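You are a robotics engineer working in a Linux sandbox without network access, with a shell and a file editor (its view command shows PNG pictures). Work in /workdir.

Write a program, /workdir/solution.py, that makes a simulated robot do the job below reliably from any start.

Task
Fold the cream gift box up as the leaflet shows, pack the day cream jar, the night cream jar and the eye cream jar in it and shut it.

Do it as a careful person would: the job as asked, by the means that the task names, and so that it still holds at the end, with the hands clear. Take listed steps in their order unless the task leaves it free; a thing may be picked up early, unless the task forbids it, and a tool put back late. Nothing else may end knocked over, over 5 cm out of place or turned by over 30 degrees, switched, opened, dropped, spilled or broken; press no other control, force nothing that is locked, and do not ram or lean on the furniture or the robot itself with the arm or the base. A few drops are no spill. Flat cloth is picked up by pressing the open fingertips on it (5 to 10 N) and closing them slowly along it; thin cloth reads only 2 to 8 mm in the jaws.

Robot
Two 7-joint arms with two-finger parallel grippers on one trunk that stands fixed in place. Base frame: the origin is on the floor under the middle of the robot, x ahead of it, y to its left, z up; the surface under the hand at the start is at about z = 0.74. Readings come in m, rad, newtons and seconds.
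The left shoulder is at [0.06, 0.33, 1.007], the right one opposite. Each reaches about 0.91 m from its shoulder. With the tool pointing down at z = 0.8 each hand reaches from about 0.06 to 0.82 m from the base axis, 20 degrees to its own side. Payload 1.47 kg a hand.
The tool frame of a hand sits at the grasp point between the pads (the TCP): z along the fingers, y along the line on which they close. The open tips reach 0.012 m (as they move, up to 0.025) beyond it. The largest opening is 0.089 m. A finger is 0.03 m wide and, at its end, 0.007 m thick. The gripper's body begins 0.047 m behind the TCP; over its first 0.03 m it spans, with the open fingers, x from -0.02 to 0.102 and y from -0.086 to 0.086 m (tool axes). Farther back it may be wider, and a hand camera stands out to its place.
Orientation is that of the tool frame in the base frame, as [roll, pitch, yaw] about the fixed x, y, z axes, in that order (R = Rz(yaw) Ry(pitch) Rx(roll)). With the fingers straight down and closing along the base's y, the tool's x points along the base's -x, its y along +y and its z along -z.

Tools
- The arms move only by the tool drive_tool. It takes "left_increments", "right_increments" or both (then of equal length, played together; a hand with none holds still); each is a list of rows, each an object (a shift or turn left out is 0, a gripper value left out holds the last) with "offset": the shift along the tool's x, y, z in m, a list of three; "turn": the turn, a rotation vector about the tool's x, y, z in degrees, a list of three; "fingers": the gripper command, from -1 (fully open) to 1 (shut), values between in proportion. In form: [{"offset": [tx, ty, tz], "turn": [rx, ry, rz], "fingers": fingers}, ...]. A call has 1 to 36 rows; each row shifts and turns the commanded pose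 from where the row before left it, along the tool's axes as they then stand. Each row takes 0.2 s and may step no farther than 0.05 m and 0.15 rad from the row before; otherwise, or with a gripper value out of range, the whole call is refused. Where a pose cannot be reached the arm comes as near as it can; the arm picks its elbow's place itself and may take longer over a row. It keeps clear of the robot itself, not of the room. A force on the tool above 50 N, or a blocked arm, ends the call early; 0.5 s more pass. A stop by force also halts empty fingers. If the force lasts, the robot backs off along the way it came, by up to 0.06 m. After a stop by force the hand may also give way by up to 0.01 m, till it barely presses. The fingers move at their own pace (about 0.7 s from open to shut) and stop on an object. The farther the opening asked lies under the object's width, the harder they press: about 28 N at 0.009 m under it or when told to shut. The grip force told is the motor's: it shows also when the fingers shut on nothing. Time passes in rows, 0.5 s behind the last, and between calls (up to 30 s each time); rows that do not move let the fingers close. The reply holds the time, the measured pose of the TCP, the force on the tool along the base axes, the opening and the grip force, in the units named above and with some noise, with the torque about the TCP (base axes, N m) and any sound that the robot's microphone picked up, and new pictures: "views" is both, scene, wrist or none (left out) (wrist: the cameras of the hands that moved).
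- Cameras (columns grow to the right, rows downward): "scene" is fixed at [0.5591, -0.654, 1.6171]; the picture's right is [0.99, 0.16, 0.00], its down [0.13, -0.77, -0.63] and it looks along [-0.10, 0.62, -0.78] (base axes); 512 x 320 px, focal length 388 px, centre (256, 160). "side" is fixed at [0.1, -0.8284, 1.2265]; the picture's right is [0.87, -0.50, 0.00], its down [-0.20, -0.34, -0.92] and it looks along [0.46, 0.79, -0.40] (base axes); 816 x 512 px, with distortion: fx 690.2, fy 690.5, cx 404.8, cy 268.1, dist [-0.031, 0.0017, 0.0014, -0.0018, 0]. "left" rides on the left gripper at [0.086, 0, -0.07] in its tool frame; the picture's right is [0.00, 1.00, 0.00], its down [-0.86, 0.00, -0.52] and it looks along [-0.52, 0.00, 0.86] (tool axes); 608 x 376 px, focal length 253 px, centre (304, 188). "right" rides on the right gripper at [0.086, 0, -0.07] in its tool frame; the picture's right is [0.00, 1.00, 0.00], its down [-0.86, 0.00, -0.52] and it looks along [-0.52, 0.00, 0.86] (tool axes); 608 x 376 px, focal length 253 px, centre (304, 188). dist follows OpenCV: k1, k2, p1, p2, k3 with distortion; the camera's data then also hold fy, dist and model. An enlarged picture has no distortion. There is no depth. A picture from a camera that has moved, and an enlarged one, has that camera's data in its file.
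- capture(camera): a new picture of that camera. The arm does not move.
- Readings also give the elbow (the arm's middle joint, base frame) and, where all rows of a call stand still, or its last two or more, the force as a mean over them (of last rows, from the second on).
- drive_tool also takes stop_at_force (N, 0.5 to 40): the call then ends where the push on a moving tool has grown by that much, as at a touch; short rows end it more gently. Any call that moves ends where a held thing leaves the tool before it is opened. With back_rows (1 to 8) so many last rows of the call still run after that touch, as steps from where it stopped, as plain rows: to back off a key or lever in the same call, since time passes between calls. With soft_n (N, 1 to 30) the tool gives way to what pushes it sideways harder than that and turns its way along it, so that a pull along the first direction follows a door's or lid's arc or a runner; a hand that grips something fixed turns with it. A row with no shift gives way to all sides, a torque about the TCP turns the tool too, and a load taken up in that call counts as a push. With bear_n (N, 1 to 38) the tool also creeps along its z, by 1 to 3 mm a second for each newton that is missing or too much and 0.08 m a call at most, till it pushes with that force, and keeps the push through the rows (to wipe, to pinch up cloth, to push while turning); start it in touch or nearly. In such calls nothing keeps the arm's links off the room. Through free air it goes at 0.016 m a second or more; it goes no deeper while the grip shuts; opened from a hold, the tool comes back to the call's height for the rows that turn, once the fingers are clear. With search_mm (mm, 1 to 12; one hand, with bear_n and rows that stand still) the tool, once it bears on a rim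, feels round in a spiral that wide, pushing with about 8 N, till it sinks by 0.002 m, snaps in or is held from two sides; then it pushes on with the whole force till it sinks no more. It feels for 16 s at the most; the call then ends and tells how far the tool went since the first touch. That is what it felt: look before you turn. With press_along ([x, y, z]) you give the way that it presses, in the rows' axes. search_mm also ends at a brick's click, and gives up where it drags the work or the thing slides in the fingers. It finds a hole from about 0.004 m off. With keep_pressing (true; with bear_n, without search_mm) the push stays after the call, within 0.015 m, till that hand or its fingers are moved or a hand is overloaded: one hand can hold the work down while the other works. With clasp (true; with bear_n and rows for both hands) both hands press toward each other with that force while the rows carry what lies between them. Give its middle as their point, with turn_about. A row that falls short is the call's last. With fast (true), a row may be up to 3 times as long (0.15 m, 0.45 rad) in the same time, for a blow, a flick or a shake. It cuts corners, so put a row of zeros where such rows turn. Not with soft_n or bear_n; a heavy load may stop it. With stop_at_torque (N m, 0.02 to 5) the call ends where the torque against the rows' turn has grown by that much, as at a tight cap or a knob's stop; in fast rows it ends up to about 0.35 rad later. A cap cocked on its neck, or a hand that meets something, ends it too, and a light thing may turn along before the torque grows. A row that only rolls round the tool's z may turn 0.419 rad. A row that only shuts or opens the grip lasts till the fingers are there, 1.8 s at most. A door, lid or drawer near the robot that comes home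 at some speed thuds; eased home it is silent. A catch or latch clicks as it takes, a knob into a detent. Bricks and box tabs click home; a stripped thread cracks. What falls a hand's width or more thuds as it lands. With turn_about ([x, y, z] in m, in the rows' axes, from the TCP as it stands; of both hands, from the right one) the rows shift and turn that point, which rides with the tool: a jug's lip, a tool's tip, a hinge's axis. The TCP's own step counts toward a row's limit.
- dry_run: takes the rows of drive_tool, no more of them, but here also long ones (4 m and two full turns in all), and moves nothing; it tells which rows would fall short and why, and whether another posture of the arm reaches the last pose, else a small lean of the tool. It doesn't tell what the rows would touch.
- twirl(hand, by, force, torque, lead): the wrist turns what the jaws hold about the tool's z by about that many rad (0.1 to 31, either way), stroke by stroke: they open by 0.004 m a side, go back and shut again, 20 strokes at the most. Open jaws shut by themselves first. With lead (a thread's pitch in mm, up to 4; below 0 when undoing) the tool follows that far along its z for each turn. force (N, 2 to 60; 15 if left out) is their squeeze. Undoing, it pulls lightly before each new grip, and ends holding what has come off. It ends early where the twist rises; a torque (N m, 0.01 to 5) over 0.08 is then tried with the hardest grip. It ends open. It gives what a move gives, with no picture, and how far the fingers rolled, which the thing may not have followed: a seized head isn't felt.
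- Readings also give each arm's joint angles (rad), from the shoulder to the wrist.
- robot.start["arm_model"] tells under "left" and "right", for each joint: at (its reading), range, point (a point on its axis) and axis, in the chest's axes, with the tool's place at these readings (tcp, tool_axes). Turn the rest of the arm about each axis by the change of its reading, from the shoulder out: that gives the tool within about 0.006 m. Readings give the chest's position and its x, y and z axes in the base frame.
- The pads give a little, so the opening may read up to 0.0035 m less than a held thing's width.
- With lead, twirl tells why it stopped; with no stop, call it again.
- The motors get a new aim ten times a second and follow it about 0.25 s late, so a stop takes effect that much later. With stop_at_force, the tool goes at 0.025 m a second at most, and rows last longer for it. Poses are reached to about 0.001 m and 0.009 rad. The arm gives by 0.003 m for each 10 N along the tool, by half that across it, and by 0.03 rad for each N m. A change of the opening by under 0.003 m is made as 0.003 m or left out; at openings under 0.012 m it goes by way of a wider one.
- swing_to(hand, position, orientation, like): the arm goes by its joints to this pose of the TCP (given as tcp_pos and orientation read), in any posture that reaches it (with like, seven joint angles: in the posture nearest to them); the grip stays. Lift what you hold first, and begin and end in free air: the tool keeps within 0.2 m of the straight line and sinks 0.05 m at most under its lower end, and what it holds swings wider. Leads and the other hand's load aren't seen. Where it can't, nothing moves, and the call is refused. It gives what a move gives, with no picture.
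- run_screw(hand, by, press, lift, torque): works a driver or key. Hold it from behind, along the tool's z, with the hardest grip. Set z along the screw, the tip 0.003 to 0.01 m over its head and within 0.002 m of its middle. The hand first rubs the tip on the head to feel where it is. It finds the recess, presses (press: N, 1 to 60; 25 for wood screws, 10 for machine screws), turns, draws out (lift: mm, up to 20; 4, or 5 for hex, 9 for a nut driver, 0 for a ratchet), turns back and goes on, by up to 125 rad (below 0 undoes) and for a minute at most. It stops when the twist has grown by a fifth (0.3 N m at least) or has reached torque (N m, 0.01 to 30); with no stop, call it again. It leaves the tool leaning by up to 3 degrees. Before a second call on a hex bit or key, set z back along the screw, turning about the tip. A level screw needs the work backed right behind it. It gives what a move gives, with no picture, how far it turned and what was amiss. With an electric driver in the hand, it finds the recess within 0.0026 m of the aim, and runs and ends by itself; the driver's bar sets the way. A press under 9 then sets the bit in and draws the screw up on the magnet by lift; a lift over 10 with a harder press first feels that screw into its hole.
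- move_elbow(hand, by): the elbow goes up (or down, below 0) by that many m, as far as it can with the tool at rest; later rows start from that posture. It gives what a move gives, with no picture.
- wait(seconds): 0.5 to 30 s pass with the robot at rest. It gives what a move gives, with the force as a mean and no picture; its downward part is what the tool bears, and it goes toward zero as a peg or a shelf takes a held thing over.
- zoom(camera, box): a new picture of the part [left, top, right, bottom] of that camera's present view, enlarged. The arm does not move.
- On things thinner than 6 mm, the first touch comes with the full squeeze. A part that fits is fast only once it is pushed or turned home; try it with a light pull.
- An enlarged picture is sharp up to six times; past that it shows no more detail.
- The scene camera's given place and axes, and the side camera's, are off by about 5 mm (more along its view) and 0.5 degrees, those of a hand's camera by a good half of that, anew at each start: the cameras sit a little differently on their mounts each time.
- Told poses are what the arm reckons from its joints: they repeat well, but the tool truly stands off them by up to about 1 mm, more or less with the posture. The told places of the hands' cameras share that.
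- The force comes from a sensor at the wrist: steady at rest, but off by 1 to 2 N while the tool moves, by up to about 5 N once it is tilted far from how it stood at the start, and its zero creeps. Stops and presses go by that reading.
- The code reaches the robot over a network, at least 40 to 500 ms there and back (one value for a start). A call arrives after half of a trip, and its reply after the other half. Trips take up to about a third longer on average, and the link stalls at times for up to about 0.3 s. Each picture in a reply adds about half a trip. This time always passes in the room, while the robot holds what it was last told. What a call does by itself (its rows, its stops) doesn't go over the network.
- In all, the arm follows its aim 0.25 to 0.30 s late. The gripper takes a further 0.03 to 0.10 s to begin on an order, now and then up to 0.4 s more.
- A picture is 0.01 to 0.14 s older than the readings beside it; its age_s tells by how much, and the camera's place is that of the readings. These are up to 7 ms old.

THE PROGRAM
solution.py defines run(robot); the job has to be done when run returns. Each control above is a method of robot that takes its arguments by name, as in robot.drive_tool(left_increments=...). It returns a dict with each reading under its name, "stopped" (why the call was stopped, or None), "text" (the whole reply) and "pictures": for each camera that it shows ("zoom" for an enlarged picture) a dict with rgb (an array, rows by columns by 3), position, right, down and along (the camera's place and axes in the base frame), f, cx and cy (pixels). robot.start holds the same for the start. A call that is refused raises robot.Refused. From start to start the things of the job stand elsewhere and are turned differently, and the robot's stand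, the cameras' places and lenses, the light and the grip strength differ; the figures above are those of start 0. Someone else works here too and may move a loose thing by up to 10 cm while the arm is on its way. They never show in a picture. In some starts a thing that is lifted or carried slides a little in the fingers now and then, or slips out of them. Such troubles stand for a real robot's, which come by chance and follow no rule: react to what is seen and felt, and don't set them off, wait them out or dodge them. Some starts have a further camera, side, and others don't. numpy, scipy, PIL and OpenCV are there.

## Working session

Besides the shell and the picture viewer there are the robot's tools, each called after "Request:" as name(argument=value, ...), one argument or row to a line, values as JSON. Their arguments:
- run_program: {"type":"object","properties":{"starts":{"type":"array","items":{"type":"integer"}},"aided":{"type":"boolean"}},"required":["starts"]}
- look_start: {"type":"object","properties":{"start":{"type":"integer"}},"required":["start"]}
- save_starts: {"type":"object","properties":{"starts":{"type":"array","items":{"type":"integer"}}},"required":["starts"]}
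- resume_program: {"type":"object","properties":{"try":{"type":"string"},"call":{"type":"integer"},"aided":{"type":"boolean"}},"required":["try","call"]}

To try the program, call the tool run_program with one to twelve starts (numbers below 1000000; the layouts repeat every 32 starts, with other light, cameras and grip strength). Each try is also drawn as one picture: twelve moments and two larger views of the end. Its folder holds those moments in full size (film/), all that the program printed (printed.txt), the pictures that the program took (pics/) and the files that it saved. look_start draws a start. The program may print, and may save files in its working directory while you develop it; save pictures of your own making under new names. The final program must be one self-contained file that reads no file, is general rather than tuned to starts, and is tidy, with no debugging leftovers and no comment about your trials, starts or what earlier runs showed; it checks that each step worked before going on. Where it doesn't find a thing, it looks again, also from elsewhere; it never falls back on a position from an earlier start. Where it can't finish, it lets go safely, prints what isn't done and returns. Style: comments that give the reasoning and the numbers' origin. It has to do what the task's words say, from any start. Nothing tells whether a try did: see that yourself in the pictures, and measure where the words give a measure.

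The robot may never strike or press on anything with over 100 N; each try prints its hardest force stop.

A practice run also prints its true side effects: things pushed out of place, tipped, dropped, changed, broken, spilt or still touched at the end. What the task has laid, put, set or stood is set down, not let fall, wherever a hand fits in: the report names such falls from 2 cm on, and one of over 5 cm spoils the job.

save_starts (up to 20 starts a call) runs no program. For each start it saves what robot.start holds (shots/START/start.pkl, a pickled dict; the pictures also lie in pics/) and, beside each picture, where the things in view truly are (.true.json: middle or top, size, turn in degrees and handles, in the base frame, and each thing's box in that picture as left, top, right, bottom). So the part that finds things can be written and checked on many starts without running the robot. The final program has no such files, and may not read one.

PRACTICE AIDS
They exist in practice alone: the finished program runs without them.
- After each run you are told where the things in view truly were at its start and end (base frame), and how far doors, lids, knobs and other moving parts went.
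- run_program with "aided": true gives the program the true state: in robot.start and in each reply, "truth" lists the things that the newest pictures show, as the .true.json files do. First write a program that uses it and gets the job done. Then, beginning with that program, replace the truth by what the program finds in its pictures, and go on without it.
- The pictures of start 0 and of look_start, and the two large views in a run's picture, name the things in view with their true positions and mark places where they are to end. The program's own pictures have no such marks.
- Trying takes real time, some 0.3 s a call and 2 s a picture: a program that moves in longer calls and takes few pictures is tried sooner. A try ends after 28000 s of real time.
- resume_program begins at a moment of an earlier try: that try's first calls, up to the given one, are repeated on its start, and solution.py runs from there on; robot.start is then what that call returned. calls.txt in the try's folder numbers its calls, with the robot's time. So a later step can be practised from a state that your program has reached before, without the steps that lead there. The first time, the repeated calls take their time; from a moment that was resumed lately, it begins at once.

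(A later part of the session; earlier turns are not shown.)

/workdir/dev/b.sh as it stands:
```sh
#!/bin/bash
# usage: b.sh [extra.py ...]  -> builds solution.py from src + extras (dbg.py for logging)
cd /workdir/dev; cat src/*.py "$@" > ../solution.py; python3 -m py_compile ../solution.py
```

```bash
cd /workdir/dev; sed -n 330,710p src/f_job.py
```

```text
            way, rise = [(u, min(v, -105)), (slot, -105)], (slot, -95)
        else:
            # Round the far side of the lid, which stands open between this hand and the tray.
            way, rise = [(u, max(v, 250)), (155, 250), (155, 100), (128, 40)], (120, 30)
        *way, rise, above, put = [self.box.pose(at, opening=hand.aim.opening)
                                  for at in (*way, (*rise, over), (slot, SLOT_V, over), (slot, SLOT_V, GRIP_HEIGHT + CARD))]
        self.carry(name, hand, way, put, [rise, above])

    # ---- the box

    def placed(self):
        return (np.linalg.norm(self.box.centre - self.place.centre) < 0.012
                and abs(wrapped(self.box.lid_angle - self.place.lid_angle)) < 4)

    def place_blank(self):
        arms, box = self.arms, self.box
        way = slide_way(box, self.place)
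        clasp, part = choose_clasp(arms.hands, self.bench, way)
        if self.clear(keep_out(self.place, way, clasp)):
            return
        self.hover({hand: pad(box, 8, 0) for hand, pad in clasp.items()}, 35)
        floor = {hand: self.touch_table(hand, pad(box, 8, 0)) - 0.1 for hand, pad in clasp.items()}
        # 2.5 mm of overlap a side makes about 4 N: a sure hold, and far from buckling the card.
        arms.move({hand: [pad(box, -2.5, floor[hand])] for hand, pad in clasp.items()}, step=2)
        arms.move({hand: [pad(at, -2.5, floor[hand]) for at in part] for hand, pad in clasp.items()})
        self.box = part[-1]
        arms.move({hand: [pad(part[-1], 5, floor[hand]), pad(part[-1], 6, 12)] for hand, pad in clasp.items()}, step=4)

    def bend_over(self, worker, pad, off, radius, top, seconds):
        """Go on from a lifted panel to `top` degrees, stay there, and let it spring back."""
        def arc(a):
            r, z = radius * polar(a) + MID * polar(a - 90) + [off, MID]
            return pad(r, z, np.interp(a, [80, 140], [0, 1]))

        self.arms.go(worker, pad(off + 0.39 * radius, 0.93 * radius), *map(arc, np.linspace(85, top, 12)), step=5)
        self.arms.wait(seconds)
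        self.arms.go(worker, *map(arc, range(135, 60, -10)), pad(0.82 * radius, 0.93 * radius),
                     pad(0.9 * radius, 60), pad(1.7 * radius, 110), step=15)

    def fold_side(self, end):
        box, sign = self.box, END[end]
        rest = box.pose((-42 * sign, 8, CARD), 0 if sign < 0 else -BACKWARD, (-8 * sign, 25))

        def pad(r, z, over=0.0):
            return box.pose((sign * (91.5 + r), 2, z), 90, ((5 + 13 * over) * sign, -10 * over), 60, (sign, 0))

        off = self.lift(self.front_hand, self.lid_hand, rest, pad, 43.2, 10)
        self.bend_over(self.front_hand, pad, off, 30, 151, 15)
        self.release(self.lid_hand)

    def fold_ears(self, which):
        arms, box = self.arms, self.box
        way = -1 if which == "front" else 1
        worker, holder = (self.front_hand, self.lid_hand)[::-way]
        rest = box.pose((0, -35 * way, CARD), 0, (0, -33 * way))

        def peg(sign, a):
            c, s = polar(a)
            along, normal = np.array([-sign * s, way * c]), np.array([sign * c, way * s])
            u, v = np.array([sign * 93, way * 53.2]) + 33 * along + (15 * abs(c) + 8 * abs(s) + MID) * normal
            return box.pose((u, v, 6), 0, (0, 12 * way))

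        signs = [sign for end, sign in END.items() if box.angle(f"{end} {which} ear") < 72]
        self.hover({holder: rest, worker: peg(signs[0], -20)})
        self.hold(holder, rest, 15)
        for sign in signs:
            start = peg(sign, -20)
            if sign != signs[0]:
                self.travel({worker: start})
            arms.go(worker, start.at_height(20), start)
            arms.go(worker, *[peg(sign, a) for a in range(-10, 171, 10)])
            arms.go(worker, *[peg(sign, a) for a in range(150, 60, -15)], peg(sign, 65).at_height(110))
        self.release(holder)

    def raise_front(self, rest):
        arms, box, worker = self.arms, self.box, self.front_hand

        def pad(r, z):
            return box.pose((0, -56.5 - r, z), 0, (0, -5), 60, (0, -1))

        def wedge(r, z):
            return box.pose((0, -56.5 - off - r, max(z, 5.5)), 0, (0, -38), 44, (0, -1))

        off = self.slack = self.lift(worker, self.lid_hand, rest, pad, 89.5, 11, 10)
        arms.go(worker, *[pad(*(np.interp(a, [10, 20, 40], [78.5, 77, 72]) * polar(a) + [off, 0])) for a in range(14, 42, 3)], step=8)
        arms.go(worker, pad(off + 80, 40), pad(off + 108, 35), wedge(108, 25), wedge(104, 0), step=12)
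        arms.go(worker, *[wedge(*(85 * polar(a) - 13 * polar(52))) for a in range(10, 51, 5)],
                *[wedge(*(np.interp(a, [55, 75], [70, 60]) * polar(a))) for a in range(55, 101, 5)], step=8)
        arms.go(worker, wedge(20, 58), wedge(70, 55), wedge(85, 100), step=20)
        self.box = box.bent({"front": 42, "rim": 18})

    def fold_front(self):
        rest = self.box.pose((0, 34, CARD), 0, (0, 35))
        self.raise_front(rest)
        self.release(self.lid_hand)

    def roll_front(self):
        arms, box, worker, holder = self.arms, self.box, self.front_hand, self.lid_hand
        foot = -56.5 - self.slack

        def roof(bend, r):
            crease = np.array([foot, 43.1 + MID]) + 6.9 * polar(90 - min(0.8 * bend, 92))
            normal = polar(180 - bend)
            return crease + r * polar(90 - bend) + MID * normal, normal

        def press(bend):
            v, z = shut_tip(*roof(bend, 30), -15)
            return box.pose((0, v - np.interp(bend, [60, 95], [0, 7]), z), 0, (0, -15))

        def span(bend):
            inner, _ = roof(bend, np.interp(bend, [60, 130], [29, 33]))
            lean = np.interp(bend, [60, 90, 130], [38, 28, 10])
            return box.pose((0, *inner), 0, (0, -lean), (inner[0] - foot + MID + 1.5) / polar(lean)[0], (0, 1))

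        def astride(opening, z):
            return box.pose((0, foot - MID - 1 + max(opening, 11) / 2, z), opening=opening)

        rest = box.pose((0, 34, CARD), 0, (0, 35))
        approach = [box.pose((0, foot + v, z), 0, (0, -15)) for v, z in ((-90, 50), (-50, 55), (-22, 68))]
        self.hover({holder: rest, worker: approach[0]})
        self.hold(holder, rest, 25, box.way(0, -4)[:2])
        arms.go(worker, approach[0])
        # A wall that has sprung open from an earlier attempt is hooked over already, and is taken lower down.
        first = 90 if box.angle("rim") + box.angle("inner") > 85 else 60
        if first == 60:
            arms.go(worker, *approach[1:], press(10), step=7)
            arms.go(worker, *map(press, range(15, 126, 5)))
            arms.wait(8)
            arms.go(worker, *map(press, range(120, 29, -15)), press(30).shifted(box.way(0, -50, 15)))
        arms.go(worker, span(first).shifted(box.way(0, -75, 25)), span(first).shifted(box.way(0, -70)))
        arms.go(worker, span(first), step=7)
        arms.go(worker, *map(span, range(first + 5, 131, 5)))
        arms.go(worker, astride(35, 14), astride(35, 6), step=3)
        for opening in (26, 18, 0):
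            arms.go(worker, *[astride(opening, 6)] * 4)
        self.box = box.bent(TRAY)
        arms.go(worker, astride(18, 6))
        arms.go(worker, astride(18, 20), astride(40, 20), astride(40, 110))
        self.release(holder)

    def on_wall(self, tilt, above=None, box=None):
        """The hand pinching the double front wall 15 mm up from the base, with the tray reared by `tilt`.

        With `above` it is open and that much farther up the wall: wide where the tilt is a little in
        doubt, narrow where jars may stand behind the wall.
        """
        v, z = np.array([56.5, MID]) + 109.55 * polar(180 - tilt) + (15 + (above or 0)) * polar(90 - tilt)
        return (box or self.box).pose((0, v, z), 0, (0, tilt), 0 if above is None else np.interp(tilt, [0, 30], [32, 40]))

    def pinch_wall(self, hand):
        arms, tilt = self.arms, self.box.angle("tilt")
        start = self.on_wall(tilt, 90)
        self.alone(hand, start)
        self.hover({hand: start}, start.height)
        arms.go(hand, self.on_wall(tilt, 45))
        arms.go(hand, self.on_wall(tilt, 0), step=10)
        arms.go(hand, self.on_wall(tilt))
        # Two walls with the ears between them are 10 mm thick.
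        if not 7 < arms.opening(hand) < 13:
            raise Failure("the front wall isn't in the fingers")

    def leave_wall(self, hand, tilt):
        self.arms.go(hand, self.on_wall(tilt, 0))
        self.arms.go(hand, self.on_wall(tilt, 50), step=10)
        self.box = self.box.bent({"tilt": tilt})

    def drag_tray(self):
        """Slide the box to its place by the front wall."""
        hand, tilt, way = self.lid_hand, self.box.angle("tilt"), slide_way(self.box, self.place)
        if self.clear(keep_out(self.place, way, {})):
            return
        self.pinch_wall(hand)
        self.arms.go(hand, *[self.on_wall(tilt, box=box) for box in way], carrying=True)
        self.relocate(way[-1])
        self.leave_wall(hand, tilt)

    def way_back(self):
        """The step that brings the box back, if it has strayed so far that the hands would lack reach or room.

        With the front wall half up or the lid half down it offers no hold, and is worked on where it lies.
        """
        box = self.box
        if np.any(abs(self.place.local(box.centre)) > [25, 40]) or abs(wrapped(box.lid_angle - self.place.lid_angle)) > 12:
            if box.angle("front") < 10:
                return self.place_blank
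            if box.angle("front") > 84 and box.angle("lid") < 15:
                return self.drag_tray
        return None

    def press_tabs(self):
        arms, hand = self.arms, self.lid_hand
        self.pinch_wall(hand)
        self.leave_wall(hand, 0)
        if arms.clicks < 2:
            for u in (50, -50):
                rim = self.box.pose((u, -53, 46))
                arms.go(hand, rim.at_height(70))
                self.hold(hand, rim, 18)
                self.release(hand)

    def seat_tabs(self):
        """Each tab clicks as it enters its slot. Silence alone is no reason to give up a wall that is seen to stand."""
        if self.arms.clicks < 2:
            try:
                self.achieve(self.press_tabs, lambda _: self.arms.clicks >= 2, tries=3)
            except Failure:
                self.look(["front"], ["front", "rim", "inner"])
                if self.box.angle("front") < 84:
                    raise

    def fold_back(self):
        arms, hand, start = self.arms, self.lid_hand, self.box.angle("tilt")
        self.pinch_wall(hand)
        arms.go(hand, *[self.on_wall(tilt) for tilt in np.linspace(start, 92, 24)], carrying=True)
        arms.wait(15)
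        arms.go(hand, *[self.on_wall(tilt) for tilt in range(88, 51, -4)], carrying=True)
        self.leave_wall(hand, 52)

    def fold_wing(self, end):
        box, sign = self.box, END[end]
        rest = box.pose((-40 * sign, 160, CARD), 0 if sign < 0 else BACKWARD, (-4 * sign, -17))

        def pad(r, z, over=0.0):
            return box.pose((sign * (87 + r), 162, z), -90, ((7 + 11 * over) * sign, 8 * over), 38, (sign, 0))

        top = 152 if box.angle(f"{end} wing") < 70 else 164
        off = self.lift(self.lid_hand, self.front_hand, rest, pad, 34, 10)
        self.bend_over(self.lid_hand, pad, off, 24, top, 10)
        self.release(self.front_hand)

    def fold_flap(self):
        arms, box, worker, holder = self.arms, self.box, self.lid_hand, self.front_hand

        def pad(r, z):
            return box.pose((0, 202.7 + r, z), 0, (0, np.interp(z, [2, 18], [7, 25])), 36, (0, 1))

        def arc(a):
            return pad(*(25 * polar(a) + MID * polar(a - 90) + [off, MID]))

        def press(a):
            lean, normal = np.interp(a, [60, 110], [40, 25]), polar(a - 90)
            return box.pose((0, *shut_tip([202.7 + off, MID] + 22 * polar(a) + MID * normal, normal, lean)), 0, (0, lean))

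        off = self.lift(worker, holder, box.pose((0, 112, CARD), 0, (0, -15)), pad, 34.3, 11)
        arms.go(worker, pad(off + 9, 22), *map(arc, range(85, 110, 6)), step=5)
        arms.go(worker, arc(85), pad(35, 22), pad(45, 59), step=15)
        arms.go(worker, press(60).shifted(box.way(0, 25, 35)), press(60).shifted(box.way(0, 20)))
        arms.go(worker, *map(press, np.linspace(60, 148, 12)), step=5)
        arms.go(worker, *map(press, range(135, 70, -15)), press(75).shifted(box.way(0, 20, 90)), step=20)
        self.release(holder)

    def lower_tray(self):
        hand, start = self.lid_hand, self.box.angle("tilt")
        self.pinch_wall(hand)
        self.arms.go(hand, *[self.on_wall(tilt) for tilt in np.linspace(start, 0, 13)], carrying=True)
        self.box = self.box.bent({"back": start})
        self.leave_wall(hand, 0)

    def on_lid(self, back, lid):
        """Shut fingers against the outside of the lid, mostly 80 mm from its crease.

        While the flap is tucked in they are at 45 mm: the lid then bears on them nearly twice as hard,
        which keeps the box from sliding away from the other hand.
        """
        a, r = back + lid, np.interp(lid, [28, 48, 80, 90], [80, 45, 45, 80])
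        lean, normal = np.interp(a, [45, 80], [55, 30]), polar(a - 90)
        point = np.array([56.5, MID]) + 43.1 * polar(back) + r * polar(a) + MID * normal
        return self.box.pose((0, *shut_tip(point, normal, lean)), 0, (0, lean))

    def on_flap(self, flap):
        """Shut fingers against the outside of the flap, 25 mm from its crease, with the lid 26 degrees short of shut."""
        normal = polar(64 + flap)
        point = np.array([56.5, MID + 43.1]) + 103.1 * polar(154) + 25 * polar(154 + flap) + MID * normal
        return self.box.pose((0, *shut_tip(point, normal, -55)), 0, (0, -55))

    def tuck_lid_in(self):
        arms, box, worker, holder = self.arms, self.box, self.lid_hand, self.front_hand
        back, lid = box.angle("back"), box.angle("lid")
        rest = box.pose((0, -50, 46), 0, (0, -35))
        start = self.on_lid(back - 8, lid)
        behind = start.shifted(box.way(0, 50))
        self.hover({holder: rest, worker: behind}, TRANSIT)
        arms.move({holder: [rest.at_height(90)], worker: [behind]})
        self.hold(holder, rest, 12)
        arms.go(worker, start, *[self.on_lid(a, max(lid, np.interp(a, [back, back + 15], [0, 12]))) for a in np.arange(back - 4, 90, 4)], step=10)
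        arms.go(worker, *[self.on_lid(90, max(a, lid)) for a in range(16, 53, 4)])
        self.box = box.bent({"back": 51, "lid": 38})  # where it springs back to, should the rest fail
        arms.go(holder, holder.aim.shifted(box.way(0, -8, 10)), step=4)
        arms.trust_readings(holder)
        arms.go(holder, holder.aim.shifted(box.way(0, -80, 30)), self.on_flap(30).shifted(box.way(0, -60, 20)))
        arms.go(worker, *[self.on_lid(90, a) for a in (56, 60, 64, 67)])
        arms.go(holder, self.on_flap(30), *map(self.on_flap, np.linspace(40, 120, 9)), step=15)
        shares = np.linspace(0.2, 1, 5)
        if arms.move({worker: [self.on_lid(90, 67 + 13 * share) for share in shares],
                      holder: [holder.aim.shifted(box.way(0, -3, -10) * share) for share in shares]}, stop_at_force=15):
            raise Failure("the lid has come down on a wall")
        arms.go(holder, holder.aim.shifted(box.way(0, -20, 4)), holder.aim.shifted(box.way(0, -80, 30)), step=15)

    def shut_lid(self):
        arms, worker = self.arms, self.lid_hand
        if self.box.angle("back") + self.box.angle("lid") < 165:
            self.tuck_lid_in()
        else:
            self.alone(worker, self.on_lid(90, 84))
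            arms.go(worker, self.on_lid(90, 84).at_height(90))
        if arms.go(worker, *[self.on_lid(90, a) for a in (82, 86, 90, 92, 92)], step=5, stop_at_force=20):
            raise Failure("something is in the lid's way")
        arms.go(worker, worker.aim.shifted([0, 0, 14]), step=3)
        self.box = self.box.bent({"back": 90, "lid": 90, "flap": 88})

    # ---- the whole

    def achieve(self, act, done, doubtful=(), chain=(), tries=6):
        """Act, look, and act again until the look shows the step done."""
        returns = 0
        for _ in range(tries):
            try:
                if returns < 3 and (put_back := self.way_back()):
                    returns += 1
                    put_back()
                else:
                    act()
            except Failure as why:
                print(f"Starting this step anew: {why}")
                self.withdraw()
            views = self.look(doubtful, chain)
            if done(views):
                return
        raise Failure("it wouldn't come right")

    def fold(self, act, limits, chain=()):
        """A folding step: done when each named crease stands at its limit or beyond."""
        def cleared_act():
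            if not self.clear(keep_out(self.box)):
                act()

        self.achieve(cleared_act, lambda _: all(self.box.angle(crease) >= limit for crease, limit in limits.items()), list(limits), chain)

    def is_shut(self, views):
        angle, match = lid_angle_by_print(views, self.box)
        if match > 0.6:
            self.box = self.box.bent({"lid": angle})
        return match > 0.6 and self.box.angle("back") > 84 and self.box.angle("back") + angle > 177

    def steps(self):
        """The job in the leaflet's order, as (what, how)."""
        fold, achieve = self.fold, self.achieve
        yield "find the blank and the jars", self.survey
        yield "lay the blank square", lambda: achieve(self.place_blank, lambda _: self.placed(), tries=7)
        for end in END:
            yield f"fold up the {end} side", lambda end=end: fold(lambda: self.fold_side(end), {f"{end} side": 70})
        for which in ("front", "back"):
            yield f"fold in the {which} ears", lambda which=which: fold(lambda: self.fold_ears(which), {f"{end} {which} ear": 72 for end in END})
        yield "fold up the front wall", lambda: fold(self.fold_front, {"front": 25})
        yield "roll the front wall over the ears", lambda: fold(self.roll_front, {"front": 84}, ["front", "rim", "inner"])
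        yield "seat its tabs", self.seat_tabs
        yield "fold up the back wall", lambda: fold(self.fold_back, {"tilt": 42})
        for end in END:
            yield f"fold the {end} lid wing", lambda end=end: fold(lambda: self.fold_wing(end), {f"{end} wing": 84})
        yield "fold the lid flap", lambda: fold(self.fold_flap, {"flap": 55})
        yield "set the tray down", lambda: achieve(self.lower_tray, lambda _: self.box.angle("tilt") < 5, ["tilt", "back"])
        yield "pack the three jars", lambda: achieve(self.pack, lambda _: not self.unpacked(), tries=14)
        yield "shut the lid", lambda: achieve(self.shut_lid, self.is_shut, chain=["back", "lid", "flap"])


def run(robot):
    job = Job(robot)
    steps = list(job.steps())
    for index, (_, step) in enumerate(steps):
        try:
            step()
        except Failure as why:
            job.withdraw()
            print(f"Stopped, because {why}. Not done: " + "; ".join(what for what, _ in steps[index:]) + ".")
            return
    print("The box is folded, packed and shut." + " Its tabs weren't heard to click home." * (job.arms.clicks < 2))
```

```bash
cd /workdir/dev; cat dbg.py shove.py sumlog.py; cat rs.sh
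```

```text
# ---------------- dev only
import pickle, time
np.set_printoptions(precision=1, suppress=True, linewidth=200)
LOG=open('log.txt','w',buffering=1)
def log(*a): print(*a,file=LOG)
_print=print
def print(*a,**k):
    _print(*a,**k)
    if 'file' not in k: _print('!!',*a,file=LOG)
PIV={'back wall':(0,56.6),'front wall':(0,-56.6),'left side':(-91.5,0),'right side':(91.5,0)}
class Spy:
    def __init__(s, robot):
        s.r=robot; s.start=robot.start; s.Refused=robot.Refused; s.truth={}; s.fresh={}; s.n=0; s.note(robot.start)
    def note(s, rep):
        s.t=rep.get('time_s',getattr(s,'t',0) if 't' in vars(s) else 0)
        T={t['name'].replace('cream gift box ',''):t for t in rep.get('truth',[]) or []}
        for k,t in T.items():
            if k.endswith('jar') or k=='cream gift box':
                o=s.truth.get(k)
                if o and np.linalg.norm(np.subtract(o['centre'],t['centre']))>.02: log(f'  [{s.n}] moved',k,o['centre'],t['centre'],t['yaw'],t['tilt'])
        s.truth.update(T); s.fresh.update({k:(s.n,t) for k,t in T.items()})
        if rep.get('stopped'): log(f'  [{s.n}] STOP',rep['stopped'])
        for l in rep.get('text','').split('\n'):
            if any(k in l.lower() for k in('sound','click','short','heard','thud','note','could not','reach')): log(f'  [{s.n}] TEXT',l[:200])
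        return rep
    def __getattr__(s,k):
        def f(**kw):
            s.n+=1
            rep=s.note(getattr(s.r,k)(**kw))
            if k=='drive_tool':
                for h in('left','right'):
                    F=np.array(rep[h+'_force'])
                    if np.linalg.norm(F)>32: log(f'  [{s.n}] force',h,F)
                    j=np.array(rep[h+'_joint angles'])
                    if (abs(j[6])>2.95 or abs(j[0])>2.9) and s.n>vars(s).get('jn',0)+25: s.jn=s.n; log(f'  [{s.n}] joints',h,j)
                if globals().get('PROBE') and s.job.box is not None: s.probe(rep)
            return rep
        return f
    def probe(s,rep):
        T={t['name'].replace('cream gift box ',''):t for t in s.r.capture(camera='scene').get('truth',[])}; b=s.job.box; out=f'   p[{s.n}]'
        for k in PROBE:
            if k in T: out+=f" {''.join(w[0] for w in k.split())}={T[k]['now']:.0f}"
        if 'cream gift box' in T: out+=f" box {b.local(T['cream gift box']['centre'])}"
        for h in s.job.arms.hands:
            F=np.array(rep[h.name+'_force']); ax=Rotation.from_euler('xyz',rep[h.name+'_orientation']).as_matrix(); tip=np.array(rep[h.name+'_tcp_pos'])+ax[:,2]*tip_length(h.aim.opening)*MM
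            if tip[2]<.86: out+=f" | {h.name[0]} {np.r_[b.local(tip),(tip[2]-TABLE)/MM]} F{np.r_[b.plane.T@F[:2],F[2]].round(0)} w{rep[h.name+'_width']*1000:.0f}"
        log(out)
    def now(s): return {k:t for k,(n,t) in s.fresh.items() if n>=s.n-1}
    def true_box(s):
        T=s.now(); t=s.truth['cream gift box']; A=[(0,0)];B=[t['centre'][:2]]; piv=PIV
        if t['tilt']>8: A=[];B=[];piv={'back wall':(0,56.5),'lid':(0,99.6),'lid flap':(0,202.7),'left lid wing':(-87,151.5),'right lid wing':(87,151.5)}
        for k,v in piv.items():
            if k in T: A.append(v);B.append(T[k]['pivot'][:2])
        A=np.array(A)/1000;B=np.array(B); a=A-A.mean(0);c=B-B.mean(0)
        th=math.atan2((a[:,0]*c[:,1]-a[:,1]*c[:,0]).sum(),(a*c).sum()) if len(A)>2 else math.radians(t['yaw'])
        R=np.array([[math.cos(th),-math.sin(th)],[math.sin(th),math.cos(th)]])
        return B.mean(0)-R@A.mean(0),wrapped(math.degrees(th)+90)
def report(job,tag,views=None):
    r=job.arms.robot; b=job.box; out=f'[{r.n}] t={r.t:.0f} {tag} at {b.centre*1000} {b.lid_angle:.1f}'
    if views: out+=f' agree {agreement(views,b):.2f}'
    if r.truth:
        c,a=r.true_box(); out+=f' err {b.plane.T@(b.centre-c)*1000} {wrapped(b.lid_angle-a):.1f}'
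        far,near=('right','left')[::b.side]; T=r.now()
        for k in list(PANELS)[1:]+['tilt']:
            n={'front':'front wall','rim':'wall top','inner':'inner wall','back':'back wall','flap':'lid flap'}.get(k,k.replace('far',far).replace('near',near).replace('wing','lid wing'))
            v=r.truth['cream gift box']['tilt'] if k=='tilt' else T[n]['now']-(r.truth['cream gift box']['tilt'] if k=='back' else 0) if n in T else None
            if v is None: continue
            old=r.__dict__.setdefault('old',{})
            if abs(v-old.get(k,(0,0))[0])>1.9 or abs(b.angle(k)-old.get(k,(0,0))[1])>2.9:
                old[k]=(v,b.angle(k)); out+=f" {''.join(w[0] for w in k.split()) if ' ' in k else k}={v:.0f}({b.angle(k):.0f})"
    log(out)
    pickle.dump(dict(box=vars(job.box),place=vars(job.place),edge=job.bench.edge,room=job.bench.room.astype(np.float16),plain={k:v for k,v in vars(job).items() if k not in('arms','box','place','bench')},clicks=job.arms.clicks,mounts=[h.mount for h in job.arms.hands],openings=[h.aim.opening for h in job.arms.hands],n=r.n),open(f'state{r.n}.pkl','wb'))
def _wrap(name,after):
    old=getattr(Job,name)
    def new(self,*a,**k):
        res=old(self,*a,**k)
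        try: after(self,res,*a)
        except Exception as e: log('LOGERR',name,repr(e))
        return res
    setattr(Job,name,new)
_wrap('look',lambda j,v,*a:report(j,'look',v))
_wrap('survey',lambda j,v:(report(j,'survey'),log('  edge',j.bench.edge,'place',j.place.centre*1000,'side',j.box.side,{n:((p-j.arms.robot.truth[n+' cream jar']['centre'][:2])*1000 if j.arms.robot.truth else p*1000) for n,p in j.jars.items()})))
JL=open('joints.txt','w',buffering=1)
_wrap('travel',lambda j,r,g:_print(j.arms.robot.n,*[f"{h.name[0]} {(h.aim.tip*1000).round()} h{h.aim.heading:.0f} {np.array(j.arms.reply[h.name+'_joint angles'])} el{np.array(j.arms.reply[h.name+'_elbow'])[2]*100:.0f} d{np.linalg.norm(j.arms.measured(h).tip-h.aim.tip)*1000:.0f}" for h in g],file=JL))
_wrap('lift',lambda j,off,*a:log(f'  [{j.arms.robot.n}] off {off:.1f}'))
_wrap('pick',lambda j,r,n:log(f'  [{j.arms.robot.n}] picked {n} w={j.arms.opening(r):.1f} head {r.aim.heading}',(r.aim.tip[:2]-j.arms.robot.truth[n+' cream jar']['centre'][:2])*1000 if j.arms.robot.truth else ''))
def _cu(self,*hands):
    views=self.views(*hands); seen=fit(views,self.box); ag=agreement(views,seen); d=np.linalg.norm(seen.centre-self.box.centre)*1000
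    if not(ag>.85 and d<3): log(f'  [{self.arms.robot.n}] unmoved? agree {ag:.2f} d {d:.1f}')
    if ag<.6 or d>6: raise Failure('the box has been moved')
Job.check_unmoved=_cu
_wrap('is_shut',lambda j,r,v:log('  shut?',r,lid_angle_by_print(v,j.box)))
_steps=Job.steps
RESUME=globals().get('RESUME')
def _logged(self):
    for i,(what,how) in enumerate(_steps(self)):
        if RESUME and i<RESUME[1]: continue
        yield what,(lambda i=i,what=what,how=how:(log(f'== {i} {what}'),how()))
Job.steps=_logged
_init=Job.__init__
def _resumed(self,robot):
    _init(self,robot); robot.job=self
    if RESUME:
        S=pickle.loads(RESUME[0]); self.box=Box(**S['box']); self.place=Box(**S['place']); self.bench=Bench.__new__(Bench); self.bench.edge=S['edge']; self.bench.room=S['room'].astype(np.float32)
        vars(self).update(S['plain']); self.arms.clicks=S['clicks']; robot.n=S['n']
        for h,m,o in zip(self.arms.hands,S['mounts'],S['openings']): h.mount[:]=m; h.aim.opening=o
Job.__init__=_resumed
_run=run
def run(robot): _run(Spy(robot))

SHOVES={14:(-30,-90,-10)}
_steps0=Job.steps
def _shoved(self):
    for i,(what,how) in enumerate(_steps0(self)):
        def go(i=i,how=how):
            if i in SHOVES:
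                u,v,a=SHOVES[i]; old,box=self.place,self.box
                self.place=replace(old,centre=old.point(u,v)[:2],lid_angle=old.lid_angle+a)
                for _ in range(3):
                    try: self.way_back()()
                    except Failure as e: log('  shove failed',e); self.withdraw(); break
                    if np.linalg.norm(self.box.centre-box.centre)>.03: break
                log('  shoved to',self.box.centre*1000,self.box.lid_angle)
                self.place,self.box=old,box
            how()
        yield what,go
Job.steps=_shoved
import sys,glob,re
for d in sorted(glob.glob(f'/workdir/runs/{sys.argv[1]}_start*')):
    try: L=open(d+'/log.txt').read().split('\n')
    except: print(d,'no log'); continue
    step=None; looks={}; out=[]; ag=[]; offs=[]; pos=[]; val={}
    held=None
    for l in L:
        if 'picked' in l: held=(l.split()[2],int(re.search(r'\[(\d+)',l)[1]))
        if ' moved ' in l and not l.startswith('!!'):
            n=int(re.search(r'\[(\d+)',l)[1])
            if 'jar' in l and not(held and held[0] in l and n<held[1]+4) or 'jar' not in l and step not in(1,9,13): out.append(f'<{step}>'+l.strip())
        if l.startswith('== '): step=int(l.split()[1]); continue
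        if ' look at' in l:
            looks[step]=looks.get(step,0)+1; ag.append((float(re.search(r'agree (\S+)',l)[1]),step)); pos.append(re.search(r'at (\[.*?\] \S+)',l)[1])
            for k,v in re.findall(r' (\w+)=(-?\d+\(-?\d+\))',l):
                if k in('fs','ns','front','fw','nw','flap','lid') and step in(2,3,6,10,11,12,15): out.append(f'{k}{v}') if '-v' in sys.argv else 0
        elif ' off ' in l: offs.append(l.split()[-1])
        elif 'STOP' in l and ('left the tool' in l and step==7 or 'as much as was asked' in l and step in(1,14,15,16)): pass
        elif 'click' in l: out.append(f'click@{step}')
        elif ' moved ' in l and not l.startswith('!!') or 'picked' in l or 'survey' in l or 'is folded' in l or not l.strip(): pass
        elif 'edge' in l and 'place' in l: out.append('edge '+l.split()[1][:5])
        elif 'shut?' in l: out.append(re.sub(r'np.float\d+|[() ]','',l)[:22])
        else: out.append(f'<{step}>'+l.strip()[:150])
    print(d.split('/')[-1],'looks',{k:v for k,v in looks.items() if v>1},'minagree',min(ag) if ag else '','off',' '.join(offs),'end',pos[-1:] ,'|',' | '.join(out))
#!/bin/bash
# usage: rs.sh RUNFOLDER CALL STEP [extra.py] -> dev build resuming from that look, at that step
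cd /workdir/dev
python3 - "$@" <<'PY'
import sys,zlib,base64
d=open(f'../runs/{sys.argv[1]}/state{sys.argv[2]}.pkl','rb').read()
open('/tmp/resume.py','w').write(f"\nimport zlib,base64\nRESUME=(zlib.decompress(base64.b64decode({base64.b64encode(zlib.compress(d))!r})),{sys.argv[3]})\n")
PY
./b.sh /tmp/resume.py $4 dbg.py
```

Request:
run_program(
  starts=[10,11,16,17],
  aided=true,
)

```text
start 10: the program ran to its end; ended at 462 s after 270 calls; force stops 2, the hardest at 50 N; side effects: none; picture: runs/045_start10/film.png
truly, at the start (base frame, m): cream gift box middle [0.468, 0.014, 0.741], turned 96.0 degrees; day cream jar middle [0.596, 0.217, 0.752], turned -9.0 degrees; cream gift box inside top [0.466, 0.013, 0.743], turned 96.0 degrees; night cream jar middle [0.662, -0.208, 0.752], turned 103.0 degrees; eye cream jar middle [0.389, -0.161, 0.752], turned 87.0 degrees; cream gift box right front ear middle [0.537, 0.134, 0.741], turned to -0.0 degrees (shut 90.0, open 0.0); cream gift box right side middle [0.457, 0.126, 0.741], turned to 0.0 degrees (shut 90.0, open 0.0); cream gift box right back ear middle [0.38, 0.118, 0.741], turned to 0.0 degrees (shut 90.0, open 0.0); cream gift box front wall middle [0.546, 0.021, 0.741], turned to -0.0 degrees (shut 90.0, open 0.0); cream gift box wall top middle [0.571, 0.024, 0.741], turned to -0.0 degrees (shut 90.0, open 0.0); cream gift box right lid wing middle [0.305, 0.1, 0.741], turned to 0.0 degrees (shut 90.0, open 0.0); cream gift box inner wall middle [0.595, 0.026, 0.741], turned to -0.0 degrees (shut 90.0, open 0.0); cream gift box left back ear middle [0.402, -0.106, 0.741], turned to 0.0 degrees (shut 90.0, open 0.0); cream gift box left side middle [0.479, -0.099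, 0.741], turned to 0.0 degrees (shut 90.0, open 0.0); cream gift box back wall middle [0.39, 0.006, 0.741], turned to -0.0 degrees (shut 90.0, open 0.0); cream gift box left lid wing middle [0.325, -0.104, 0.741], turned to 0.0 degrees (shut 90.0, open 0.0)
truly, at the end (base frame, m): cream gift box middle [0.489, 0.041, 0.742], turned -176.0 degrees; day cream jar middle [0.61, 0.236, 0.752], turned -9.0 degrees; cream gift box inside top [0.489, 0.04, 0.743], turned -176.0 degrees; night cream jar middle [0.662, -0.208, 0.752], turned 103.0 degrees; eye cream jar middle [0.33, -0.215, 0.752], turned 90.0 degrees; cream gift box left front ear middle [0.554, 0.101, 0.768], turned to 86.0 degrees (shut 90.0, open 0.0); cream gift box lid middle [0.499, -0.109, 0.742], turned to -0.1 degrees (shut 90.0, open 0.0); cream gift box inner wall middle [0.481, 0.169, 0.742], turned to -0.0 degrees (shut 90.0, open 0.0); cream gift box wall top middle [0.483, 0.144, 0.742], turned to -0.0 degrees (shut 90.0, open 0.0); cream gift box lid flap middle [0.503, -0.178, 0.742], turned to 0.0 degrees (shut 90.0, open 0.0); cream gift box front wall middle [0.484, 0.12, 0.742], turned to 0.0 degrees (shut 90.0, open 0.0); cream gift box left back ear middle [0.564, -0.009, 0.767], turned to 86.2 degrees (shut 90.0, open 0.0); cream gift box left lid wing middle [0.601, -0.106, 0.742], turned to 0.0 degrees (shut 90.0, open 0.0); cream gift box right front ear middle [0.388, 0.089, 0.775], turned to 88.5 degrees (shut 90.0, open 0.0); cream gift box back wall middle [0.494, -0.037, 0.742], turned to 0.1 degrees (shut 90.0, open 0.0); cream gift box left side middle [0.584, 0.047, 0.763], turned to 79.4 degrees (shut 90.0, open 0.0)
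truly, parts that move: cream gift box right front ear turns from 90 (shut) to 0 (open) degrees: -0 at the start, -23.7 to 172 on the way, 88.5 at the end; cream gift box right side turns from 90 (shut) to 0 (open) degrees: 0 at the start, -0.1 to 144.5 on the way, 26.7 at the end; cream gift box right back ear turns from 90 (shut) to 0 (open) degrees: 0 at the start, -23.7 to 0.2 on the way, -2.2 at the end; cream gift box front wall turns from 90 (shut) to 0 (open) degrees: -0 at the start, -0 to 0.1 on the way, 0 at the end; cream gift box wall top turns from 90 (shut) to 0 (open) degrees: -0 at the start, -0 to -0 on the way, -0 at the end; cream gift box right lid wing turns from 90 (shut) to 0 (open) degrees: 0 at the start, 0 to 0 on the way, 0 at the end; cream gift box inner wall turns from 90 (shut) to 0 (open) degrees: -0 at the start, -0 to -0 on the way, -0 at the end; cream gift box left back ear turns from 90 (shut) to 0 (open) degrees: 0 at the start, -11.9 to 169.2 on the way, 86.2 at the end
Starting this step anew: stopped in row 5 (right hand): the force on the tool passed its limit at 50 N (the readings are from after the stop); the commanded pose is now the measured one
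Starting this step anew: stopped in row 4 (right hand): the force on the tool passed its limit at 50 N (the readings are from after the stop); the commanded pose is now the measured one
Stopped, because it wouldn't come right. Not done: fold in the back ears; fold up the front wall; roll the front wall over the ears; seat its tabs; fold up the back wall; fold the far lid wing; fold the near lid wing; fold the lid flap; set the tray down; pack the three jars; shut the lid.

start 11: the program ran to its end; ended at 996 s after 576 calls; force stops 0; side effects: none; picture: runs/045_start11/film.png
truly, at the start (base frame, m): cream gift box middle [0.571, -0.011, 0.741], turned -75.0 degrees; day cream jar middle [0.542, 0.2, 0.752], turned 51.0 degrees; cream gift box inside top [0.573, -0.011, 0.743], turned -75.0 degrees; night cream jar middle [0.641, -0.225, 0.752], turned 130.0 degrees; eye cream jar middle [0.534, -0.275, 0.752], turned 131.0 degrees; cream gift box left front ear middle [0.465, 0.078, 0.741], turned to -0.0 degrees (shut 90.0, open 0.0); cream gift box left side middle [0.543, 0.099, 0.741], turned to 0.0 degrees (shut 90.0, open 0.0); cream gift box front wall middle [0.495, -0.031, 0.741], turned to -0.0 degrees (shut 90.0, open 0.0); cream gift box wall top middle [0.471, -0.037, 0.741], turned to -0.0 degrees (shut 90.0, open 0.0); cream gift box inner wall middle [0.447, -0.043, 0.741], turned to -0.0 degrees (shut 90.0, open 0.0); cream gift box left back ear middle [0.618, 0.118, 0.741], turned to 0.0 degrees (shut 90.0, open 0.0); cream gift box back wall middle [0.647, 0.009, 0.741], turned to -0.0 degrees (shut 90.0, open 0.0); cream gift box right front ear middle [0.521, -0.141, 0.741], turned to -0.0 degrees (shut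 90.0, open 0.0); cream gift box left lid wing middle [0.694, 0.127, 0.741], turned to 0.0 degrees (shut 90.0, open 0.0); cream gift box right side middle [0.599, -0.121, 0.741], turned to 0.0 degrees (shut 90.0, open 0.0); cream gift box lid middle [0.717, 0.027, 0.741], turned to -0.0 degrees (shut 90.0, open 0.0)
truly, at the end (base frame, m): cream gift box middle [0.52, -0.072, 0.741], turned 0.0 degrees; day cream jar middle [0.468, -0.069, 0.755], turned 50.0 degrees; cream gift box inside top [0.52, -0.07, 0.743], turned 0.0 degrees; night cream jar middle [0.519, -0.069, 0.755], turned 130.0 degrees; eye cream jar middle [0.57, -0.071, 0.755], turned 134.0 degrees; cream gift box wall top middle [0.52, -0.126, 0.785], turned to 83.8 degrees (shut 90.0, open 0.0); cream gift box lid flap middle [0.52, -0.117, 0.772], turned to 88.6 degrees (shut 90.0, open 0.0); cream gift box front wall middle [0.52, -0.129, 0.763], turned to 89.3 degrees (shut 90.0, open 0.0); cream gift box lid middle [0.52, -0.065, 0.787], turned to 90.4 degrees (shut 90.0, open 0.0); cream gift box inner wall middle [0.52, -0.122, 0.764], turned to 95.2 degrees (shut 90.0, open 0.0); cream gift box right front ear middle [0.584, -0.126, 0.763], turned to 89.5 degrees (shut 90.0, open 0.0); cream gift box right lid wing middle [0.607, -0.068, 0.772], turned to 89.4 degrees (shut 90.0, open 0.0); cream gift box left front ear middle [0.455, -0.125, 0.763], turned to 89.5 degrees (shut 90.0, open 0.0); cream gift box right side middle [0.612, -0.073, 0.763], turned to 89.1 degrees (shut 90.0, open 0.0); cream gift box left lid wing middle [0.433, -0.067, 0.772], turned to 90.3 degrees (shut 90.0, open 0.0); cream gift box back wall middle [0.52, -0.014, 0.763], turned to 86.8 degrees (shut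 90.0, open 0.0)
truly, parts that move: cream gift box left front ear turns from 90 (shut) to 0 (open) degrees: -0 at the start, -20.2 to 172 on the way, 89.5 at the end; cream gift box left side turns from 90 (shut) to 0 (open) degrees: 0 at the start, -0.1 to 143.1 on the way, 89.1 at the end; cream gift box front wall turns from 90 (shut) to 0 (open) degrees: -0 at the start, -0 to 90.5 on the way, 89.3 at the end; cream gift box wall top turns from 90 (shut) to 0 (open) degrees: -0 at the start, -0 to 96.6 on the way, 83.8 at the end; cream gift box inner wall turns from 90 (shut) to 0 (open) degrees: -0 at the start, -1.2 to 108.5 on the way, 95.2 at the end; cream gift box left back ear turns from 90 (shut) to 0 (open) degrees: 0 at the start, -20.1 to 172 on the way, 89.3 at the end; cream gift box back wall turns from 90 (shut) to 0 (open) degrees: -0 at the start, -0.1 to 90.6 on the way, 86.8 at the end; cream gift box right front ear turns from 90 (shut) to 0 (open) degrees: -0 at the start, -11.5 to 167.4 on the way, 89.5 at the end
Starting this step anew: the box has been moved
Starting this step anew: the eye cream jar isn't in the fingers
The box is folded, packed and shut.

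start 16: the program ran to its end; ended at 910 s after 541 calls; force stops 0; side effects: none; picture: runs/045_start16/film.png
truly, at the start (base frame, m): cream gift box middle [0.559, 0.117, 0.741], turned -129.0 degrees; day cream jar middle [0.422, 0.314, 0.752], turned 101.0 degrees; cream gift box inside top [0.56, 0.116, 0.743], turned -129.0 degrees; night cream jar middle [0.468, -0.099, 0.752], turned -3.0 degrees; eye cream jar middle [0.569, -0.105, 0.752], turned -88.0 degrees; cream gift box inner wall middle [0.461, 0.198, 0.741], turned to 0.0 degrees (shut 90.0, open 0.0); cream gift box wall top middle [0.479, 0.182, 0.741], turned to -0.0 degrees (shut 90.0, open 0.0); cream gift box front wall middle [0.499, 0.167, 0.741], turned to -0.0 degrees (shut 90.0, open 0.0); cream gift box left front ear middle [0.569, 0.255, 0.741], turned to -0.0 degrees (shut 90.0, open 0.0); cream gift box left side middle [0.631, 0.204, 0.741], turned to 0.0 degrees (shut 90.0, open 0.0); cream gift box right front ear middle [0.425, 0.081, 0.741], turned to -0.0 degrees (shut 90.0, open 0.0); cream gift box right side middle [0.487, 0.03, 0.741], turned to 0.0 degrees (shut 90.0, open 0.0); cream gift box back wall middle [0.62, 0.067, 0.741], turned to -0.0 degrees (shut 90.0, open 0.0); cream gift box left back ear middle [0.691, 0.155, 0.741], turned to 0.0 degrees (shut 90.0, open 0.0); cream gift box right back ear middle [0.547, -0.02, 0.741], turned to 0.0 degrees (shut 90.0, open 0.0); cream gift box right lid wing middle [0.613, -0.06, 0.741], turned to 0.0 degrees (shut 90.0, open 0.0)
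truly, at the end (base frame, m): cream gift box middle [0.521, 0.069, 0.741], turned -180.0 degrees; day cream jar middle [0.469, 0.067, 0.755], turned 101.0 degrees; cream gift box inside top [0.521, 0.068, 0.743], turned -180.0 degrees; night cream jar middle [0.519, 0.07, 0.755], turned -2.0 degrees; eye cream jar middle [0.573, 0.07, 0.755], turned -87.0 degrees; cream gift box wall top middle [0.52, 0.123, 0.785], turned to 84.3 degrees (shut 90.0, open 0.0); cream gift box lid flap middle [0.52, 0.115, 0.769], turned to 87.2 degrees (shut 90.0, open 0.0); cream gift box front wall middle [0.52, 0.126, 0.763], turned to 89.3 degrees (shut 90.0, open 0.0); cream gift box inner wall middle [0.52, 0.119, 0.764], turned to 94.7 degrees (shut 90.0, open 0.0); cream gift box left front ear middle [0.585, 0.123, 0.763], turned to 89.5 degrees (shut 90.0, open 0.0); cream gift box lid middle [0.521, 0.062, 0.785], turned to 92.1 degrees (shut 90.0, open 0.0); cream gift box right front ear middle [0.455, 0.122, 0.763], turned to 89.5 degrees (shut 90.0, open 0.0); cream gift box left lid wing middle [0.608, 0.066, 0.77], turned to 89.9 degrees (shut 90.0, open 0.0); cream gift box left side middle [0.612, 0.07, 0.763], turned to 89.1 degrees (shut 90.0, open 0.0); cream gift box back wall middle [0.521, 0.012, 0.763], turned to 87.0 degrees (shut 90.0, open 0.0); cream gift box left back ear middle [0.589, 0.016, 0.763], turned to 89.3 degrees (shut 90.0, open 0.0)
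truly, parts that move: cream gift box inner wall turns from 90 (shut) to 0 (open) degrees: 0 at the start, -1.5 to 108.3 on the way, 94.7 at the end; cream gift box wall top turns from 90 (shut) to 0 (open) degrees: -0 at the start, -0 to 98.3 on the way, 84.3 at the end; cream gift box front wall turns from 90 (shut) to 0 (open) degrees: -0 at the start, -0 to 90.5 on the way, 89.3 at the end; cream gift box left front ear turns from 90 (shut) to 0 (open) degrees: -0 at the start, -10 to 169.3 on the way, 89.5 at the end; cream gift box left side turns from 90 (shut) to 0 (open) degrees: 0 at the start, -0.1 to 139.2 on the way, 89.1 at the end; cream gift box right front ear turns from 90 (shut) to 0 (open) degrees: -0 at the start, -18.7 to 170.3 on the way, 89.5 at the end; cream gift box right side turns from 90 (shut) to 0 (open) degrees: 0 at the start, -0.1 to 142.6 on the way, 89.1 at the end; cream gift box back wall turns from 90 (shut) to 0 (open) degrees: -0 at the start, -0 to 90.6 on the way, 87 at the end
Starting this step anew: the box has been moved
The box is folded, packed and shut.

start 17: the program ran to its end; ended at 885 s after 510 calls; force stops 0; side effects: none; picture: runs/045_start17/film.png
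truly, at the start (base frame, m): cream gift box middle [0.616, 0.01, 0.741], turned 58.0 degrees; day cream jar middle [0.6, 0.261, 0.752], turned -114.0 degrees; cream gift box inside top [0.615, 0.011, 0.743], turned 58.0 degrees; night cream jar middle [0.496, -0.369, 0.752], turned -150.0 degrees; eye cream jar middle [0.554, -0.255, 0.752], turned 164.0 degrees; cream gift box lid flap middle [0.43, 0.126, 0.741], turned to 0.0 degrees (shut 90.0, open 0.0); cream gift box lid middle [0.488, 0.09, 0.741], turned to -0.0 degrees (shut 90.0, open 0.0); cream gift box right lid wing middle [0.54, 0.178, 0.741], turned to 0.0 degrees (shut 90.0, open 0.0); cream gift box left lid wing middle [0.432, 0.004, 0.741], turned to 0.0 degrees (shut 90.0, open 0.0); cream gift box back wall middle [0.55, 0.051, 0.741], turned to -0.0 degrees (shut 90.0, open 0.0); cream gift box right back ear middle [0.61, 0.147, 0.741], turned to 0.0 degrees (shut 90.0, open 0.0); cream gift box left back ear middle [0.491, -0.045, 0.741], turned to 0.0 degrees (shut 90.0, open 0.0); cream gift box right side middle [0.676, 0.106, 0.741], turned to 0.0 degrees (shut 90.0, open 0.0); cream gift box left side middle [0.556, -0.086, 0.741], turned to 0.0 degrees (shut 90.0, open 0.0); cream gift box front wall middle [0.683, -0.032, 0.741], turned to -0.0 degrees (shut 90.0, open 0.0); cream gift box right front ear middle [0.744, 0.063, 0.741], turned to -0.0 degrees (shut 90.0, open 0.0)
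truly, at the end (base frame, m): cream gift box middle [0.52, -0.064, 0.741], turned -1.0 degrees; day cream jar middle [0.467, -0.062, 0.755], turned -115.0 degrees; cream gift box inside top [0.52, -0.062, 0.743], turned -1.0 degrees; night cream jar middle [0.521, -0.063, 0.755], turned -151.0 degrees; eye cream jar middle [0.572, -0.061, 0.755], turned 165.0 degrees; cream gift box wall top middle [0.52, -0.118, 0.785], turned to 84.3 degrees (shut 90.0, open 0.0); cream gift box lid flap middle [0.52, -0.109, 0.771], turned to 88.0 degrees (shut 90.0, open 0.0); cream gift box front wall middle [0.519, -0.121, 0.763], turned to 89.3 degrees (shut 90.0, open 0.0); cream gift box right front ear middle [0.584, -0.118, 0.763], turned to 89.5 degrees (shut 90.0, open 0.0); cream gift box inner wall middle [0.52, -0.114, 0.764], turned to 94.7 degrees (shut 90.0, open 0.0); cream gift box lid middle [0.52, -0.057, 0.786], turned to 91.0 degrees (shut 90.0, open 0.0); cream gift box right lid wing middle [0.607, -0.061, 0.771], turned to 90.4 degrees (shut 90.0, open 0.0); cream gift box left front ear middle [0.455, -0.117, 0.763], turned to 89.5 degrees (shut 90.0, open 0.0); cream gift box right side middle [0.612, -0.065, 0.763], turned to 89.1 degrees (shut 90.0, open 0.0); cream gift box back wall middle [0.52, -0.006, 0.763], turned to 86.9 degrees (shut 90.0, open 0.0); cream gift box right back ear middle [0.588, -0.011, 0.763], turned to 89.3 degrees (shut 90.0, open 0.0)
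truly, parts that move: cream gift box lid flap turns from 90 (shut) to 0 (open) degrees: 0 at the start, 0 to 139.9 on the way, 88 at the end; cream gift box lid turns from 90 (shut) to 0 (open) degrees: -0 at the start, -0.1 to 91.3 on the way, 91 at the end; cream gift box right lid wing turns from 90 (shut) to 0 (open) degrees: 0 at the start, 0 to 152 on the way, 90.4 at the end; cream gift box left lid wing turns from 90 (shut) to 0 (open) degrees: 0 at the start, 0 to 152.3 on the way, 90.7 at the end; cream gift box back wall turns from 90 (shut) to 0 (open) degrees: -0 at the start, -0.1 to 90.6 on the way, 86.9 at the end; cream gift box right back ear turns from 90 (shut) to 0 (open) degrees: 0 at the start, -9.1 to 168.1 on the way, 89.3 at the end; cream gift box left back ear turns from 90 (shut) to 0 (open) degrees: 0 at the start, -23.2 to 171.6 on the way, 89.3 at the end; cream gift box right side turns from 90 (shut) to 0 (open) degrees: 0 at the start, 0 to 138.7 on the way, 89.1 at the end
Starting this step anew: the box has been moved
The box is folded, packed and shut.
```

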